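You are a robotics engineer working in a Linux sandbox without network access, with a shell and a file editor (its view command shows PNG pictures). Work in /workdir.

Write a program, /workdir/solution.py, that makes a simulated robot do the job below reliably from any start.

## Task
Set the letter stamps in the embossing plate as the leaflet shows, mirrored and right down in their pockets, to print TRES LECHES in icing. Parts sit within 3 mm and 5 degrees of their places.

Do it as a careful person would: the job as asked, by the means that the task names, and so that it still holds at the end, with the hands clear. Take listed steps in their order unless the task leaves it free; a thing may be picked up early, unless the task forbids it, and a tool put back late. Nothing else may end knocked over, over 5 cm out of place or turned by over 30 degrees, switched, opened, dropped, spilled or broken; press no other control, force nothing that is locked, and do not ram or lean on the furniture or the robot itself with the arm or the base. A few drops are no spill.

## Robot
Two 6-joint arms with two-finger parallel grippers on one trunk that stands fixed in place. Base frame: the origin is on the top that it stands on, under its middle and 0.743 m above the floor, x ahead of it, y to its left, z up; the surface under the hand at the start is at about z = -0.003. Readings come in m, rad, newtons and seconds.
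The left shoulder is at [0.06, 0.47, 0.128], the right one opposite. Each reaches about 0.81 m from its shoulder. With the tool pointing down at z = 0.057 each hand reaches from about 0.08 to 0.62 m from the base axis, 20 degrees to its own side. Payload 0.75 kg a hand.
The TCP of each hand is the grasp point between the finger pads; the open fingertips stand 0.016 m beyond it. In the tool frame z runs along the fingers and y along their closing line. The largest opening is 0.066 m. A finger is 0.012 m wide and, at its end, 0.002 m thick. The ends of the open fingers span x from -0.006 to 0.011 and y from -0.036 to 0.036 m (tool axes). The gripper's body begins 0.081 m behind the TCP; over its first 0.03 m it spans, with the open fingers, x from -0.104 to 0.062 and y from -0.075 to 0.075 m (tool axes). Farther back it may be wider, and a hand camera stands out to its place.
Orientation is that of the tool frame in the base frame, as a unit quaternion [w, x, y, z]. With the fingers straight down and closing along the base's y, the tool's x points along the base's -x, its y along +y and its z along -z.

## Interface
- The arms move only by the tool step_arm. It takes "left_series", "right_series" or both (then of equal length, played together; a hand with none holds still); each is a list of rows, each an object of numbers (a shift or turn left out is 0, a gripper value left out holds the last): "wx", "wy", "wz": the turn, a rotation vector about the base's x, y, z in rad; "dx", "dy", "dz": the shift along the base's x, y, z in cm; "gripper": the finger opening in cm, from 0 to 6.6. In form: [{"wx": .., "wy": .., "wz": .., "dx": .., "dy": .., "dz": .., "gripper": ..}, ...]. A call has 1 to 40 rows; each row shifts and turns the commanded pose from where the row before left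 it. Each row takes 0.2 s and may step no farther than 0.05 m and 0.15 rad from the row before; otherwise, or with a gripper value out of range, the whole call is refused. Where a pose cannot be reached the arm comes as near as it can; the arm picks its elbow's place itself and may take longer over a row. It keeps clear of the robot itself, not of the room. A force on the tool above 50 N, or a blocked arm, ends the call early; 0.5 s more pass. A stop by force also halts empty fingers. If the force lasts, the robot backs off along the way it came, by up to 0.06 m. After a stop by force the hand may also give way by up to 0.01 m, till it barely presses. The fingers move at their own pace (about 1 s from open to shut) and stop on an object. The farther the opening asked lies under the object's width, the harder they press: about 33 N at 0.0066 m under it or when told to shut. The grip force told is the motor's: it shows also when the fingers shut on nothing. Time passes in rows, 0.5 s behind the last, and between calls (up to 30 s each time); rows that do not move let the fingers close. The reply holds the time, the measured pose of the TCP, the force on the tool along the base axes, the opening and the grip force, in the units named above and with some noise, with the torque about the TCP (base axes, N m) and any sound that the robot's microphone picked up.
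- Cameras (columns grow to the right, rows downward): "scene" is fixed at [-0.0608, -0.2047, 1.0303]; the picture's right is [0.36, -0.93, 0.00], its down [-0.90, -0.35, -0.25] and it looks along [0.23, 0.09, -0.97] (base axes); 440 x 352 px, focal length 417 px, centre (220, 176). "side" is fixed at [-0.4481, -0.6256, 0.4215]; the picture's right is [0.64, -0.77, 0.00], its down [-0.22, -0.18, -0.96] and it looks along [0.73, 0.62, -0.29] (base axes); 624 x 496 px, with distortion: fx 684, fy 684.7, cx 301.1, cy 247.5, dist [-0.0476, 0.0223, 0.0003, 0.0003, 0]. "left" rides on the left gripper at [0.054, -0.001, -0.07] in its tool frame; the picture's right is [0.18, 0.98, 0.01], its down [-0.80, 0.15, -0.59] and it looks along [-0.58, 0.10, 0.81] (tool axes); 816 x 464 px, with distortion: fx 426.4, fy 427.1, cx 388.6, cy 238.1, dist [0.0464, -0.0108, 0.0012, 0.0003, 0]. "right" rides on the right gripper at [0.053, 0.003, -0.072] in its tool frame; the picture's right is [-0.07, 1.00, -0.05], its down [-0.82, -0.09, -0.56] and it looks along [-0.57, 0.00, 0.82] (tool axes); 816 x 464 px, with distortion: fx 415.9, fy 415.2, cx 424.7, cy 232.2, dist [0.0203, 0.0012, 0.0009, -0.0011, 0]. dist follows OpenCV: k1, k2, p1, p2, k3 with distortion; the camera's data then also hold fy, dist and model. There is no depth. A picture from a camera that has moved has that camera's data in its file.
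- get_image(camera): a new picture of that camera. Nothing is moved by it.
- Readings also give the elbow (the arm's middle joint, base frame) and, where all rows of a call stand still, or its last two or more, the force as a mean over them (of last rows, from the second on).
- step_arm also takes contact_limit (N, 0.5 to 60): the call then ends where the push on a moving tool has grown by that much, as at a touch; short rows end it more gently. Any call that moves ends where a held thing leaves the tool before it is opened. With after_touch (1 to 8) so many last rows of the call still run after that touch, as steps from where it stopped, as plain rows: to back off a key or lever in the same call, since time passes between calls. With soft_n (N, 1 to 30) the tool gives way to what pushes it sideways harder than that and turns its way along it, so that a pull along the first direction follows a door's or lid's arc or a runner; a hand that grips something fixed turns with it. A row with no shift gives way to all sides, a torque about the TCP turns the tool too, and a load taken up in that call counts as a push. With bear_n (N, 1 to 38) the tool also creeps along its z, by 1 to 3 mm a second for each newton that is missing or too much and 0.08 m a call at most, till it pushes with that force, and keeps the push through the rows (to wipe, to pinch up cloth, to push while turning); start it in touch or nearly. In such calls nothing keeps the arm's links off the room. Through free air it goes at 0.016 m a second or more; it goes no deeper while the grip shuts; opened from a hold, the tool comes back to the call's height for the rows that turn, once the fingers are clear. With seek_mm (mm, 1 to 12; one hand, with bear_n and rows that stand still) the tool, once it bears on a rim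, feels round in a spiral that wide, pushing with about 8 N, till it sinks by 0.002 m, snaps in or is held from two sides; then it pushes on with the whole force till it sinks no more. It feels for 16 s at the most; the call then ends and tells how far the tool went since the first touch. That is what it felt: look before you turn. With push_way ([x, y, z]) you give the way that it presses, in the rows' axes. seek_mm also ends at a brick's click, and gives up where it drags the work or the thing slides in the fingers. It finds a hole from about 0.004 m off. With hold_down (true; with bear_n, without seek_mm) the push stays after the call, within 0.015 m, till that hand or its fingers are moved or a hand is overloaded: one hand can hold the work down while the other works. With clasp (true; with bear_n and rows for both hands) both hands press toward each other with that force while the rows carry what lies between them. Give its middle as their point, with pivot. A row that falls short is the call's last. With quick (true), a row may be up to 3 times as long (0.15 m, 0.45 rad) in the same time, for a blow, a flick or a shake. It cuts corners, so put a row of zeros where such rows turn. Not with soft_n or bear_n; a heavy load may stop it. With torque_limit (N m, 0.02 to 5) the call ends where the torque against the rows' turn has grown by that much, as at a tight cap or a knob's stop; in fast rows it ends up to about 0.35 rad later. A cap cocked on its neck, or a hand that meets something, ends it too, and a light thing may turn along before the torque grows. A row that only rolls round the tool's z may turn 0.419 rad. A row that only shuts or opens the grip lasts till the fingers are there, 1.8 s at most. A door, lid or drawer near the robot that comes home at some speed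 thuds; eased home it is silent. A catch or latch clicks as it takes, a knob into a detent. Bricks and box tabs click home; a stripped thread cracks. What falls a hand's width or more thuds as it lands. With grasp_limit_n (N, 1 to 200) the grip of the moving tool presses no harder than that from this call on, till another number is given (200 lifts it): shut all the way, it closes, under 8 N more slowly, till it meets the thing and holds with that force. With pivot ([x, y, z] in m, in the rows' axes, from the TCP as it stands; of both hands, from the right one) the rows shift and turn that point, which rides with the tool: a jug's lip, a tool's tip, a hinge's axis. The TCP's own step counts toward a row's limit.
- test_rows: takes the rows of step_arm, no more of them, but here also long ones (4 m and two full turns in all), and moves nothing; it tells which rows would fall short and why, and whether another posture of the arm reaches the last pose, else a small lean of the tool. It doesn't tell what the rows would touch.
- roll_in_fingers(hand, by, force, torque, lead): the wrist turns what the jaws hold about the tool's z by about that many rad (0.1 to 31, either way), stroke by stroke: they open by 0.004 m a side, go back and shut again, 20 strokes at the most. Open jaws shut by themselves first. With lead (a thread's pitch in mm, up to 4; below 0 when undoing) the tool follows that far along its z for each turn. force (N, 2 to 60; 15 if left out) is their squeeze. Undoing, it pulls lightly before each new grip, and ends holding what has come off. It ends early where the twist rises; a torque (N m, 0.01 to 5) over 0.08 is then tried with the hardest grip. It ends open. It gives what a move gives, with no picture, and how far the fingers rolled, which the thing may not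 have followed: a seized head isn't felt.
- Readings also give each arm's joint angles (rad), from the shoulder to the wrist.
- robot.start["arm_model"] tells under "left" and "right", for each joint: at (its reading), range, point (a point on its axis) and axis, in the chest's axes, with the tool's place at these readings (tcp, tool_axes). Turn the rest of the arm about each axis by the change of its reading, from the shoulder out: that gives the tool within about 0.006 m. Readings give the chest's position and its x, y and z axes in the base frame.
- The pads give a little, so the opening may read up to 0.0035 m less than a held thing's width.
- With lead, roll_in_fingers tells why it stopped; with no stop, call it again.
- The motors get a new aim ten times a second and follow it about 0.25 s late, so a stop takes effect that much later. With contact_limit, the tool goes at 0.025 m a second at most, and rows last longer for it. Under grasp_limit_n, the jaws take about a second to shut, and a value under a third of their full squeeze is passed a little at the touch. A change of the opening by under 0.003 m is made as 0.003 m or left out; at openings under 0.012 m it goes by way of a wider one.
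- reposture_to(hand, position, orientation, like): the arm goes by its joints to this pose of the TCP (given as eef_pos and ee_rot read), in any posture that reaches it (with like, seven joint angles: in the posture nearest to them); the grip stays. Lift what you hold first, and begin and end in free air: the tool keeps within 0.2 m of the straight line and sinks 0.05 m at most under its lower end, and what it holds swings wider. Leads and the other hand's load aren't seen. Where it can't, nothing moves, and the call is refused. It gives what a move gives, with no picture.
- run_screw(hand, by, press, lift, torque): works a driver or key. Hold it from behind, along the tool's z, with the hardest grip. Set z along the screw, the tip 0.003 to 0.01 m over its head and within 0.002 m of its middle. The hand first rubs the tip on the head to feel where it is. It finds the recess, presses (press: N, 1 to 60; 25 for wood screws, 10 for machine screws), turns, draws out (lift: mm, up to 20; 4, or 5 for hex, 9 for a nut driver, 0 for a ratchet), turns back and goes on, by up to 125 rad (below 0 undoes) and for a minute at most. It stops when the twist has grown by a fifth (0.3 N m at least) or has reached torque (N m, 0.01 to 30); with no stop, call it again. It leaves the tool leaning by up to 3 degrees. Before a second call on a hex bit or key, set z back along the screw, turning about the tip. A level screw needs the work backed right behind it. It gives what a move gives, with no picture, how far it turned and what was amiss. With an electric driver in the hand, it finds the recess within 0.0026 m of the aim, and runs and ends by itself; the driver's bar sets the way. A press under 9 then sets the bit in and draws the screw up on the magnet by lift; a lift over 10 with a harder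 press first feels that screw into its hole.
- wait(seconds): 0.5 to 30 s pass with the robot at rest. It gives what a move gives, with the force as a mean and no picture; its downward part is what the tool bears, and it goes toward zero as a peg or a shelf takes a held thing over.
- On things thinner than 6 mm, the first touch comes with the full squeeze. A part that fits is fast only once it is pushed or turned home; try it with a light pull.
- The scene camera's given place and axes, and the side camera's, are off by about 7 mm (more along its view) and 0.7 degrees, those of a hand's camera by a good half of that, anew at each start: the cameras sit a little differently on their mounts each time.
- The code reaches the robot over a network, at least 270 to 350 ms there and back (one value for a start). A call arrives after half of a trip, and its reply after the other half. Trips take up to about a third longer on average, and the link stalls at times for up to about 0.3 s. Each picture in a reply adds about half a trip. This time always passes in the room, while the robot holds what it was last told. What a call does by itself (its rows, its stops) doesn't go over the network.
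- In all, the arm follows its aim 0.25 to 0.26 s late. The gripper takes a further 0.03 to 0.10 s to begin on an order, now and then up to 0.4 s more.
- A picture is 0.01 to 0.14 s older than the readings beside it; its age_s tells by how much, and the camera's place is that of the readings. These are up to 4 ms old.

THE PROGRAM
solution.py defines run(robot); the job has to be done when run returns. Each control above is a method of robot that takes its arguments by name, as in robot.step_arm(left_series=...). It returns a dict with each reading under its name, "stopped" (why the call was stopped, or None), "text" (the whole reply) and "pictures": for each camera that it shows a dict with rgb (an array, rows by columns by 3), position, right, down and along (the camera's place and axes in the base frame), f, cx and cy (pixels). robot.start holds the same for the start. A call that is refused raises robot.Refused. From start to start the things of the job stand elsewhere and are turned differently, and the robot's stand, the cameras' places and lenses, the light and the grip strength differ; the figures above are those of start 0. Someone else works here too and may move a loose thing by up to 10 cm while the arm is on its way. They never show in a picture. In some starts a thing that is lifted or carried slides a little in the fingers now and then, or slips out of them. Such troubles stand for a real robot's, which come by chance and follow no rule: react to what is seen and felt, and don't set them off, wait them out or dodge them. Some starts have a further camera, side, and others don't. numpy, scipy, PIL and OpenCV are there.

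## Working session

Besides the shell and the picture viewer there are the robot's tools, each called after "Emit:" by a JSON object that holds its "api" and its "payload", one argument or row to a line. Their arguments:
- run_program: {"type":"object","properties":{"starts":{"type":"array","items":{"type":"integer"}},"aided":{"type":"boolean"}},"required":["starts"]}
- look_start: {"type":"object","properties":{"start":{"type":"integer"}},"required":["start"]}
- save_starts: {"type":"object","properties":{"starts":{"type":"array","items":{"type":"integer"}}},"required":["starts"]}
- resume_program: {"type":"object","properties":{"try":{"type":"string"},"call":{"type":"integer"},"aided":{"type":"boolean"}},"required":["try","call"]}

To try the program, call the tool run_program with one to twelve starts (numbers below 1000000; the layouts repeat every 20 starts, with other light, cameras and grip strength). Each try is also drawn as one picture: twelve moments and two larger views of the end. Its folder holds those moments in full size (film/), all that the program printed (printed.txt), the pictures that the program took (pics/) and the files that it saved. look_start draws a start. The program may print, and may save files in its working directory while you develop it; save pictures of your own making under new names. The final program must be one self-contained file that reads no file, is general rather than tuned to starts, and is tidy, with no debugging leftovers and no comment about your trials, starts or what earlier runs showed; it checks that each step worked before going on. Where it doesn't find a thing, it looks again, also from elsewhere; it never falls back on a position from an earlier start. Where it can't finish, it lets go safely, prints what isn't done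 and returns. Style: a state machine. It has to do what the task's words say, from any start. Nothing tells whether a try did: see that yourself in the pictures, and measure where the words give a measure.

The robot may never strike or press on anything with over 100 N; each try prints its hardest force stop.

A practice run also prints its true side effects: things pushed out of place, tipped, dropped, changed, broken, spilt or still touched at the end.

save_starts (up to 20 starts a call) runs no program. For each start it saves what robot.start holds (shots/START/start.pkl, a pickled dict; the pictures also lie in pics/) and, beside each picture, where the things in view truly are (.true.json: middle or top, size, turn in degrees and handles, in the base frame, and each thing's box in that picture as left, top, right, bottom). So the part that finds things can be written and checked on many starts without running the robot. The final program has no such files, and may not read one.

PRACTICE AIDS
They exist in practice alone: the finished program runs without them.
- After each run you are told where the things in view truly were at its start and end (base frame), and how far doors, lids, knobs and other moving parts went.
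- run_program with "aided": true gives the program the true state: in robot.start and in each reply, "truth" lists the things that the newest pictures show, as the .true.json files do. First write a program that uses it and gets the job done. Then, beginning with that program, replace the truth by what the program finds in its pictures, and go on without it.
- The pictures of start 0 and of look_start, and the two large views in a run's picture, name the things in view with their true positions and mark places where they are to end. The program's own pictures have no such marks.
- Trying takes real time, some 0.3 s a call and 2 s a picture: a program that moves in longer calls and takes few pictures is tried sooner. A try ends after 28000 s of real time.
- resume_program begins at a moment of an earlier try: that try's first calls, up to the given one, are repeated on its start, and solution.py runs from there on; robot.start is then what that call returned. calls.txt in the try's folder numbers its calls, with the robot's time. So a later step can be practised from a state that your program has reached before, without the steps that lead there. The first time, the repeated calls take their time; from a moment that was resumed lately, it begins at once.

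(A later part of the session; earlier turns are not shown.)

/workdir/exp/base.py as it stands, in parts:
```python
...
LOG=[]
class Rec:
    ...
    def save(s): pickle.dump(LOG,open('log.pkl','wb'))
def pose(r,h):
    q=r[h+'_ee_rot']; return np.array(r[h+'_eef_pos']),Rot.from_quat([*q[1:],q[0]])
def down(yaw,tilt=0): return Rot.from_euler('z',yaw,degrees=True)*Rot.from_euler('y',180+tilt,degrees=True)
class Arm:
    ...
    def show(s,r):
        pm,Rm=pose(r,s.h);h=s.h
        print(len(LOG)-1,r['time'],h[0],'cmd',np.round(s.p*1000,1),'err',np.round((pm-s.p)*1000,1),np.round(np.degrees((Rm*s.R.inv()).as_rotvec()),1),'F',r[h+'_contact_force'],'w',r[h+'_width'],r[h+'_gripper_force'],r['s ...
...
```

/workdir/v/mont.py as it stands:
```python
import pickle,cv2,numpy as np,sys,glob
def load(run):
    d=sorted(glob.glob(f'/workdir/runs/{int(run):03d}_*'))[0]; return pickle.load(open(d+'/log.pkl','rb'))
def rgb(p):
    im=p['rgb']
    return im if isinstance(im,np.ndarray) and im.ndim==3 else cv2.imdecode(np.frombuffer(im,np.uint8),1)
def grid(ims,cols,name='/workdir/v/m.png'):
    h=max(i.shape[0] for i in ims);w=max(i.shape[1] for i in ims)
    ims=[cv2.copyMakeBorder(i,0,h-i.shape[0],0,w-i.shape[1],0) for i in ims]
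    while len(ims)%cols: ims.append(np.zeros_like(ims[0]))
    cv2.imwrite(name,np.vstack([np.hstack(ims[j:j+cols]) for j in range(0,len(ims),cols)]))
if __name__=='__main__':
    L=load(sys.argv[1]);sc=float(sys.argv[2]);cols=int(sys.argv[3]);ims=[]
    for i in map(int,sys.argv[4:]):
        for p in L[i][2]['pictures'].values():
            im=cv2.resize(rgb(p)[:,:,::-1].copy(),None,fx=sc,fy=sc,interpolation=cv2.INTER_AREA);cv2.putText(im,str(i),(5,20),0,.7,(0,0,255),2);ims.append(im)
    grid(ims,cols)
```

View /workdir/v/m.png

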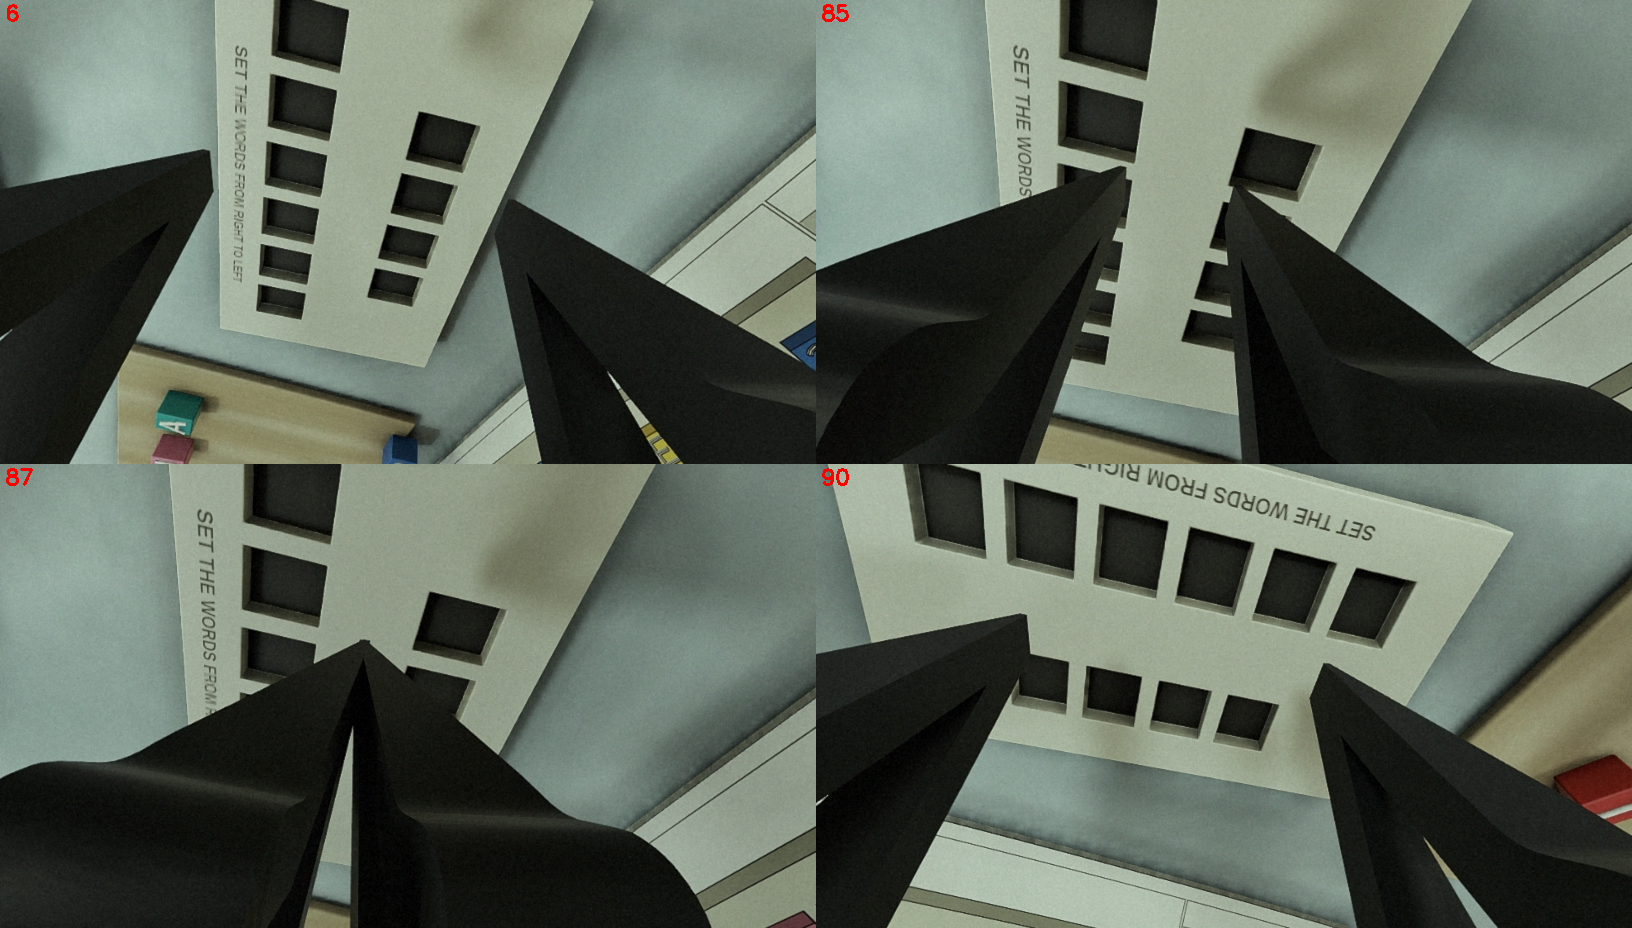

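```bash
cd /workdir; cat > v/platefit.py <<'E'
import sys;sys.path.insert(0,'v')
from mont import *
from scipy.optimize import least_squares
from scipy.ndimage import map_coordinates
from scipy.spatial.transform import Rotation as Rot
L=load(4)
def K(p): return np.array([[p['f'],0,p['cx']],[0,p['fy'],p['cy']],[0,0,1]])
def proj(p,x,P): return cv2.projectPoints(P.reshape(-1,3),x[:3],x[3:],K(p),np.array(p['dist']))[0].reshape(-1,2)
def pockets(g): return [((i-1.5)*g[2],g[3]) for i in range(4)]+[((i-2.5)*g[2],g[4]) for i in range(6)]
def model(g):
    P=[];N=[];kind=[]
    def rect(c,w,h,z,k,n):
        for nx,ny in [(1,0),(-1,0),(0,1),(0,-1)]:
            for t in np.linspace(-.28,.28,n) if k<2 else np.linspace(-.48,.48,n):
                P.append([c[0]+nx*w/2+abs(ny)*t*w,c[1]+ny*h/2+abs(nx)*t*h,z]);N.append([nx,ny,0]);kind.append(k)
    for c in pockets(g): rect(c,g[0],g[1],0,0,5);rect(c,g[0],g[1],-g[5],1,3)
    rect((0,0),196,g[6],0,2,30)
    return np.array(P,float),np.array(N,float),np.array(kind)
g=np.array([21.5,25.5,28,24,-24,8,120.])
Rp=Rot.from_euler('z',-87,degrees=True).as_matrix();tp=np.array([223,34,16.])
def nominal(p):
    Rc=np.array([p['right'],p['down'],p['along']]);return np.r_[Rot.from_matrix(Rc@Rp).as_rotvec(),Rc@(tp-p['position']*1000)]
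ids=[i for i,l in enumerate(L) if l[0]=='get_image' and l[1]['camera']=='left']
pics={i:L[i][2]['pictures']['left'] for i in ids};X={}
G={i:cv2.GaussianBlur(cv2.cvtColor(pics[i]['rgb'],cv2.COLOR_RGB2GRAY).astype(np.float32),(0,0),.8) for i in ids}
def meas(i,x,g,rng,coarse):
    p=pics[i];P,N,k=model(g);C=-Rot.from_rotvec(x[:3]).inv().apply(x[3:])
    u=proj(p,x,P);t=proj(p,x,P+np.cross(N,[0,0,1])*.1)-u;n=np.c_[-t[:,1],t[:,0]];n/=np.linalg.norm(n,axis=1)[:,None]
    n*=np.sign(((proj(p,x,P+N*.1)-u)*n).sum(1))[:,None]
    near=((C-P)*N).sum(1)>0
    s=np.arange(-rng,rng+.01,.25);q=u[:,None]+s[None,:,None]*n[:,None]
    v=map_coordinates(G[i],[q[...,1],q[...,0]],order=3,mode='nearest');d=np.gradient(v,axis=1)*4
    d[k==2]=abs(d[k==2]);j=d.argmax(1)
    ok=(d.max(1)>5)&(j>0)&(j<len(s)-1)&(u>3).all(1)&(u<[812,460]).all(1)&~((k==1)&near)&(v.min(1)>22)
    if coarse: ok&=(k==2)|((k==0)&near)
    return np.where(ok)[0],(u+s[j][:,None]*n)[ok],n[ok],near[ok]
for i in ids:
    p=pics[i];x=nominal(p)
    # coarse: match dark floors
    best=None;dark=((G[i]<60)&(G[i]>24)).astype(np.float32)-0.5*(G[i]>100)
    m=np.zeros_like(G[i])
    for c in pockets(g): cv2.fillConvexPoly(m,proj(p,x,np.array([[c[0]+a*10,c[1]+b*12,-3] for a,b in [(1,1),(1,-1),(-1,-1),(-1,1)]],float)).astype(np.int32),1)
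    cc=cv2.matchTemplate(cv2.copyMakeBorder(dark.astype(np.float32),40,40,40,40,0),m,cv2.TM_CCORR);sh=np.array(cv2.minMaxLoc(cc)[3])-40
    P=model(g)[0];u=proj(p,x,P)+sh;ins=(u>0).all(1)&(u<[816,464]).all(1)
    x=least_squares(lambda y:(proj(p,y,P[ins])-u[ins]).ravel(),x).x
    for rng in [14,10,8,5]:
        j,u,n,_=meas(i,x,g,rng,True)
        x=least_squares(lambda y:((proj(p,y,P[j])-u)*n).sum(1),x,loss='cauchy',f_scale=rng/4).x
    X[i]=x
use=[2,4,6,8,90,92,94,96,98,100,102]
for rng,co in [(8,True),(5,True),(4,False),(3,False),(2,False)]:
    M={i:meas(i,X[i],g,rng,co) for i in use}
    def res(z):
        P=model(z[:7])[0]
        return np.concatenate([((proj(pics[i],z[7+6*k:13+6*k],P[M[i][0]])-M[i][1])*M[i][2]).sum(1) for k,i in enumerate(use)])
    r=least_squares(res,np.concatenate([g]+[X[i] for i in use]),loss='cauchy',f_scale=rng/5,x_scale='jac',max_nfev=15)
    g=r.x[:7];print(g.round(2),np.median(abs(r.fun)).round(2),len(r.fun))
    for k,i in enumerate(use): X[i]=r.x[7+6*k:13+6*k]
ims=[];out={}
for i in ids:
    p=pics[i];x=X[i];P=model(g)[0]
    for rng in [6,4,3,2]:
        j,u,n,_=meas(i,x,g,rng,rng>4)
        r=least_squares(lambda y:((proj(p,y,P[j])-u)*n).sum(1),x,loss='cauchy',f_scale=rng/5);x=r.x
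    rd=L[i-1][2];q=rd['left_ee_rot'];Rt=Rot.from_quat([*q[1:],q[0]]).as_matrix();pt=np.array(rd['left_eef_pos'])*1000
    Rc=np.array([p['right'],p['down'],p['along']]);tcp_c=Rc@(pt-p['position']*1000)
    Rx=Rot.from_rotvec(x[:3]).as_matrix();tcp=Rp@Rx.T@(tcp_c-x[3:])+tp
    if i in use or i%2:print(i,pt.round(1),'true-read',(tcp-pt).round(1),np.degrees(Rot.from_matrix(Rp@Rx.T@Rc).as_rotvec()).round(1),np.median(abs(r.fun)).round(2),len(j))
    if i in (90,96):
        im=cv2.resize(p['rgb'][:,:,::-1],None,fx=2,fy=2)
        for a in proj(p,x,P): cv2.circle(im,tuple(np.round(a*2+.5).astype(int)),1,(0,0,255),-1)
        ims.append(im[:600,300:1200])
grid(ims,2)
E
python3 v/platefit.py
```

```text
[  20.97   23.3    27.1    27.42  -27.51 -106.21  120.72] 0.12 1230
[   20.77    23.91    27.05    28.11   -27.82 -9298.94   120.37] 0.08 1442
[   20.7     24.76    27.01    27.86   -28.17 -9516.26   120.12] 0.09 2274
[ 2.0710000e+01  2.4740000e+01  2.7010000e+01  2.7860000e+01
 -2.8170000e+01 -1.4002034e+05  1.2006000e+02] 0.04 2432
[ 2.0700000e+01  2.4720000e+01  2.7010000e+01  2.7880000e+01
 -2.8160000e+01  8.4295317e+05  1.2006000e+02] 0.03 2493
2 [224.8  83.8 198.2] true-read [-2.  -0.2 -2.3] [-1.5  1.6  2.1] 0.09 220
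4 [224.   85.2 156.1] true-read [-1.6 -0.3 -2.4] [-1.4  1.6  2.4] 0.01 228
6 [224.   85.4 108. ] true-read [-1.6 -0.  -2.4] [-1.3  1.5  2.7] 0.01 255
8 [224.9  76.7  78.2] true-read [-0.9  0.1 -2.1] [-1.3  1.5  2.9] 0.01 237
15 [225.2  77.3  75.8] true-read [-1.1 -0.1 -2.3] [-1.3  1.5  2.9] 0.01 234
21 [226.6  77.9  74.5] true-read [-1.1  0.1 -2.4] [-1.3  1.5  2.9] 0.01 242
27 [224.   76.6  74.4] true-read [-1.   0.1 -2.3] [-1.3  1.5  2.9] 0.01 237
33 [222.5  77.6  73. ] true-read [-1.2  0.2 -2.2] [-1.3  1.5  2.9] 0.01 237
39 [220.8  81.4  68.3] true-read [-1.1  0.1 -2.2] [-1.3  1.4  2.9] 0.01 249
45 [221.4  82.1  67.6] true-read [-1.2  0.2 -2.2] [-1.3  1.4  2.9] 0.02 247
51 [222.5  79.2  70.7] true-read [-1.1  0.2 -2.1] [-1.3  1.4  2.9] 0.01 235
57 [223.   77.9  72.2] true-read [-1.1  0.1 -2.2] [-1.3  1.4  2.9] 0.01 235
63 [222.4  79.7  72.7] true-read [-1.   0.2 -2.1] [-1.3  1.4  2.9] 0.01 244
69 [222.4  79.5  72.9] true-read [-1.   0.1 -2.1] [-1.3  1.5  2.9] 0.01 239
75 [223.2  77.3  73.1] true-read [-1.   0.3 -2. ] [-1.3  1.5  2.9] 0.01 227
81 [223.4  76.8  73.1] true-read [-0.9  0.3 -2.3] [-1.3  1.5  2.9] 0.02 242
85 [222.9  76.6  73.1] true-read [-1.1  0.1 -2.4] [-1.3  1.4  2.9] 0.02 141
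87 [222.9  76.6  73.1] true-read [-1.4  0.2 -2.4] [-1.3  1.3  2.9] 0.07 51
90 [203.8  38.3  83.2] true-read [ 0.2  2.1 -2.5] [-0.6  1.7  2.7] 0.03 202
92 [220.5  -3.1  82.8] true-read [-1.1  2.9 -2.5] [-0.7  2.5  2.4] 0.01 224
94 [203.8  36.7  75.2] true-read [-0.1  2.1 -2.6] [-0.5  1.7  2.7] 0.03 199
96 [221.3  76.4  77.1] true-read [-1.1 -0.  -2.1] [-1.3  1.4  2.9] 0.01 236
98 [222.3  38.3  82.5] true-read [-1.3  1.5 -3. ] [-1.2  1.3  2.2] 0.02 213
100 [221.9  96.2  78.9] true-read [ 1.  -0.6 -0.5] [-1.3  1.6  3.3] 0.01 248
102 [241.6  38.7  83.3] true-read [-2.5  1.3 -2. ] [-1.5  2.2  2.7] 0.02 222
```

View /workdir/v/m.png

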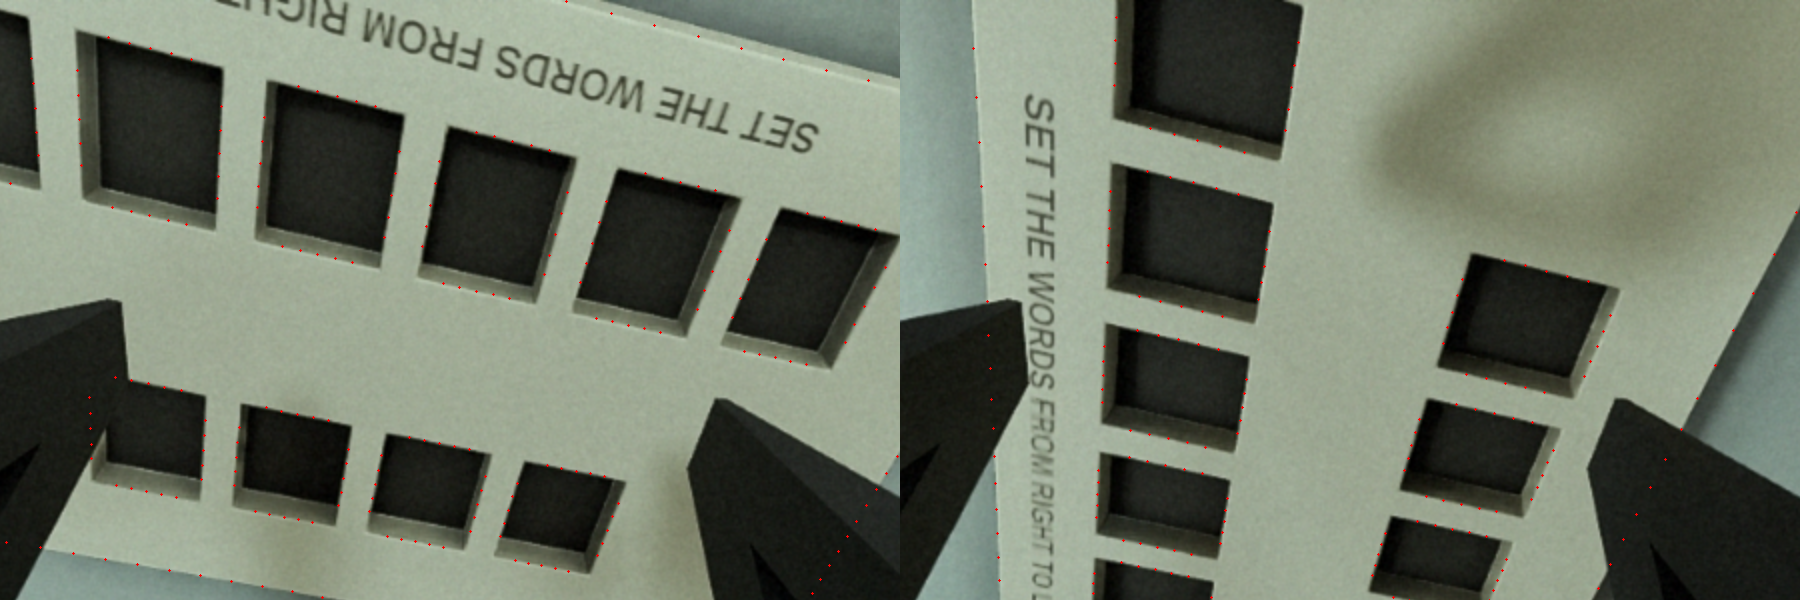

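```bash
cd /workdir
cat > exp/kin.py <<'E'
UPPER,FORE,HAND,CRANK=0.3059,0.3,0.1997,0.196
def RZ(a): return Rot.from_rotvec([0,0,a]).as_matrix()
def RY(a): return Rot.from_rotvec([0,a,0]).as_matrix()
def shoulder(h): return np.array([0.06,0.47 if h=='left' else -0.47,0.128])
def fk(h,q):
    A=RZ(q[0]);F=A@RY(q[1]+q[2]);R=F@RZ(q[3])@RY(q[4])@RZ(q[5])
    return shoulder(h)+A@RY(q[1]+CRANK)[:,2]*UPPER+F[:,2]*FORE+R[:,2]*HAND,R
def ik(h,p,R):
    w=p-R[:,2]*HAND-shoulder(h);d=np.linalg.norm(w)
    if d>UPPER+FORE: return None
    az=np.arctan2(w[1],w[0]);lean=np.arccos(w[2]/d)
    a=lean-np.arccos((d*d+UPPER**2-FORE**2)/(2*d*UPPER));b=lean+np.arccos((d*d+FORE**2-UPPER**2)/(2*d*FORE))
    W=(RZ(az)@RY(b)).T@R
    return np.array([az,a-CRANK,b-a+CRANK,np.arctan2(W[1,2],W[0,2]),np.arccos(W[2,2]),np.arctan2(W[2,1],-W[2,0])])
def qread(r,h):
    q=np.array(r[h+'_joint angles'])[[0,1,3,4,5,6]]
    return q*([-1,1,1,-1,1,-1] if h=='left' else 1)
def jgo(A,targets,g=None,still=0,show=False):
    """targets: list of joint vectors"""
    rows=[];q0=ik(A.h,A.p,A.R.as_matrix())
    for q in targets:
        n=1
        while True:
            P=[fk(A.h,q0+(q-q0)*k/n) for k in range(n+1)]
            D=[np.r_[(b[0]-a[0])*100,Rot.from_matrix(b[1]@a[1].T).as_rotvec()] for a,b in zip(P,P[1:])]
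            if all(np.linalg.norm(d[:3])<4.5 and np.linalg.norm(d[3:])<.145 for d in D): break
            n+=1
        rows+=[dict(zip(['dx','dy','dz','wx','wy','wz'],map(float,d))) for d in D];q0=q
    if g is not None: rows[0]['gripper']=g
    rows+=[{}]*still
    for i in range(0,len(rows),40): r=A.r.step_arm(**{A.h+'_series':rows[i:i+40]})
    A.p,R=fk(A.h,q0);A.R=Rot.from_matrix(R);LOG[-1][1]['cmd']=(A.h,A.p,R)
    if show or r['stopped'] or 'short' in r['text']: A.show(r);print([l for l in r['text'].split('\n') if 'short' in l])
    return r
def pgo(A,p,R,**k): return jgo(A,[ik(A.h,np.array(p,float),R.as_matrix())],**k)
E
python3 - <<'E'
exec(open('exp/base.py').read());exec(open('exp/kin.py').read())
L=pickle.load(open('runs/004_start0/log.pkl','rb'))
for i in [0,1,7,89,91,97,99,101]:
  for h in ['left','right'][:2 if i==0 else 1]:
    r=L[i][2];p,R=pose(r,h);print(i,(ik(h,p,R.as_matrix())-qread(r,h)).round(3),qread(r,h))
for i in range(0,40,7):
  s=pickle.load(open(f'shots/{i}/start.pkl','rb'))
  for h in ['left','right']:
    m=s['arm_model'][h];q=np.array(m['at'])[[0,1,3,4,5,6]]*([-1,1,1,-1,1,-1] if h=='left' else 1)
    print(((fk(h,q)[0]-m['tcp']-[0,0,.128])*1000).round(1),m['point'][1],s['chest position'],end='')
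  print()
E
sed -i 's/    def save(s): pickle.dump(LOG,open(.log.pkl.,.wb.))/    def save(s):\n        import cv2\n        for l in LOG:\n            for p in l[2].get("pictures",{}).values(): p["rgb"]=cv2.imencode(".png",p["rgb"])[1].tobytes()\n        pickle.dump(LOG,open("log.pkl","wb"))/' exp/base.py; df -h /workdir | tail -1; free -g | head -2
```

```text
0 [ 0.001  0.001 -0.002  0.001  0.001  0.   ] [-1.105  0.614  0.665 -0.     1.883 -1.098]
0 [ 0.    -0.001  0.001  0.001 -0.001  0.002] [ 0.541 -0.136  1.435 -0.002  1.859  0.539]
1 [-0.    -0.    -0.002 -0.002 -0.    -0.003] [-1.157  0.229  1.374 -0.019  1.571  0.36 ]
7 [ 0.001  0.    -0.001 -0.001  0.001 -0.001] [-1.166  0.321  1.648 -0.019  1.18   0.365]
89 [ 0.001  0.002  0.001  0.    -0.001 -0.   ] [-1.25   0.394  1.511 -0.     1.229 -1.299]
91 [ 0.     0.001 -0.001  0.     0.002 -0.002] [-1.253  0.565  1.23   0.023  1.365 -2.855]
97 [-0.    -0.002  0.003 -0.001 -0.004 -0.002] [-1.239  0.677  1.077  0.066  1.737  0.278]
99 [-0.001  0.001 -0.    -0.    -0.001  0.001] [-1.08   0.11   1.99  -0.239  0.775  0.597]
101 [ 0.001 -0.001  0.    -0.002 -0.002 -0.001] [-1.171  0.468  1.395 -0.003  1.319  1.913]
[-0.1 -0.   0.1] [0.06, 0.47, 0.0] [-0.0001, 0.0001, 0.128][-0.1  0.1  0.1] [0.06, -0.47, 0.0] [-0.0001, 0.0001, 0.128]
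[-0.1 -0.1  0. ] [0.06, 0.47, 0.0] [-0.0001, 0.0001, 0.1279][-0.   0.1 -0. ] [0.06, -0.47, 0.0] [-0.0001, 0.0001, 0.1279]
[-0.  -0.1  0. ] [0.06, 0.47, 0.0] [0.0001, 0.0001, 0.128][-0.   0.   0.1] [0.06, -0.47, 0.0] [0.0001, 0.0001, 0.128]
[ 0. -0. -0.] [0.06, 0.47, 0.0] [0.0002, 0.0, 0.128][-0.1  0.   0.1] [0.06, -0.47, 0.0] [0.0002, 0.0, 0.128]
[-0. -0.  0.] [0.06, 0.47, 0.0] [0.0, 0.0001, 0.1281][-0.1  0.1 -0. ] [0.06, -0.47, 0.0] [0.0, 0.0001, 0.1281]
[-0.1  0.   0.1] [0.06, 0.47, 0.0] [-0.0001, -0.0001, 0.1279][-0.1  0.1 -0. ] [0.06, -0.47, 0.0] [-0.0001, -0.0001, 0.1279]
/dev/vda        252G  1.7G   80G   3% /
               total        used        free      shared  buff/cache   available
Mem:               3           0           3           0           0           3
```

```bash
cd /workdir; cat > exp/e2.py <<'E'
def wrap(a): return (a+180)%360-180
def run(robot):
    r=Rec(robot);t0=time.time();rng=np.random.default_rng(int(abs(robot.start['left_eef_pos'][0])*1e4))
    def pic(A,tag):
        r.get_image(camera=A.h);LOG[-1][1]['tag']=tag
    try:
        A={h:Arm(r,h) for h in ['left','right']}
        for h,s in [('left',1),('right',-1)]: pgo(A[h],[.28,.42*s,.3],down(0))
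        T=r.get_image(camera='scene')['truth']
        pl=[t for t in T if 'plate' in t['name']][0];c=np.array(pl['centre']);y=pl['yaw']
        for h,s in [('left',1),('right',-1)]:
            a=A[h];S=shoulder(h)
            for yy,psi in [(.41,90),(.28,90),(.15,90),(.47,-90),(.35,-90),(.23,-90),(.11,-90)]:
                pgo(a,[.27,yy*s,.33],down(psi*s));pic(a,'survey')
            for dx,dy,z,psi in [(0,.12,.2,-90),(-.05,.06,.15,0),(-.02,.0,.13,70),(0,.09,.12,-90),(0,.06,.07,-90)]:
                p=np.array([c[0]+dx,c[1]+dy*s,z]);d=np.linalg.norm((p-S)[:2])
                if d>.53: p[:2]=S[:2]+(p-S)[:2]*.53/d
                pgo(a,p,down(psi*s));pic(a,'plate')
            pgo(a,a.p+[0,0,.08],a.R)
            for t in T:
                if t['name'].endswith('stamp') and t['centre'][1]*s>0:
                    p=np.array(t['centre']);az=np.degrees(np.arctan2(*(p-S)[1::-1]));u=(p-S)*[1,1,0];u/=np.linalg.norm(u)
                    if np.hypot(p[0],p[1])<.19 or np.linalg.norm((p-S)[:2])<.2: continue
                    pgo(a,p+[0,0,.13]-.04*u+rng.normal(0,.005,3),down(az));pic(a,('look',t))
                    psi=az+wrap(2*(t['yaw']-az))/2
                    pgo(a,p+[0,0,.065],down(psi));pic(a,('hover',t))
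                    pgo(a,p+[0,0,.12],down(psi))
            for rad in [.3,.45,.55]:
                az=-s*1.1;q=ik(h,S*[1,1,0]+[rad*np.cos(az),rad*np.sin(az),.11],down(-90*s).as_matrix())
                sg=np.array([1,1,-1,1,1,1])
                for d in [-.03,.0,.03,.06,0,-.03]:
                    jgo(a,[q+d*sg]);LOG[-1][1]['tag']='sweep'
            q=ik(h,S*[1,1,0]+[.5*np.cos(az),.5*np.sin(az),.09],down(-90*s).as_matrix())
            for k in range(8):
                qq=q+rng.normal(0,.003,6);jgo(a,[qq-.04*sg,qq-.04*sg,qq-.02*sg,qq-.01*sg,qq-.005*sg,qq]);LOG[-1][1]['tag']='rep'
            for k in range(12):
                a.p=a.p-[0,0,.003 if k<4 else .001];r.step_arm(**{h+'_series':[{'dz':-.3 if k<4 else -.1}]});LOG[-1][1].update(tag='desc',cmd=(h,a.p,a.R.as_matrix()))
            pgo(a,a.p+[0,0,.1],a.R);pgo(a,[.28,.42*s,.3],down(0))
    finally: r.save();print('real',time.time()-t0)
E
cat exp/base.py exp/kin.py exp/e2.py > solution.py
```

```text
(no output)
```

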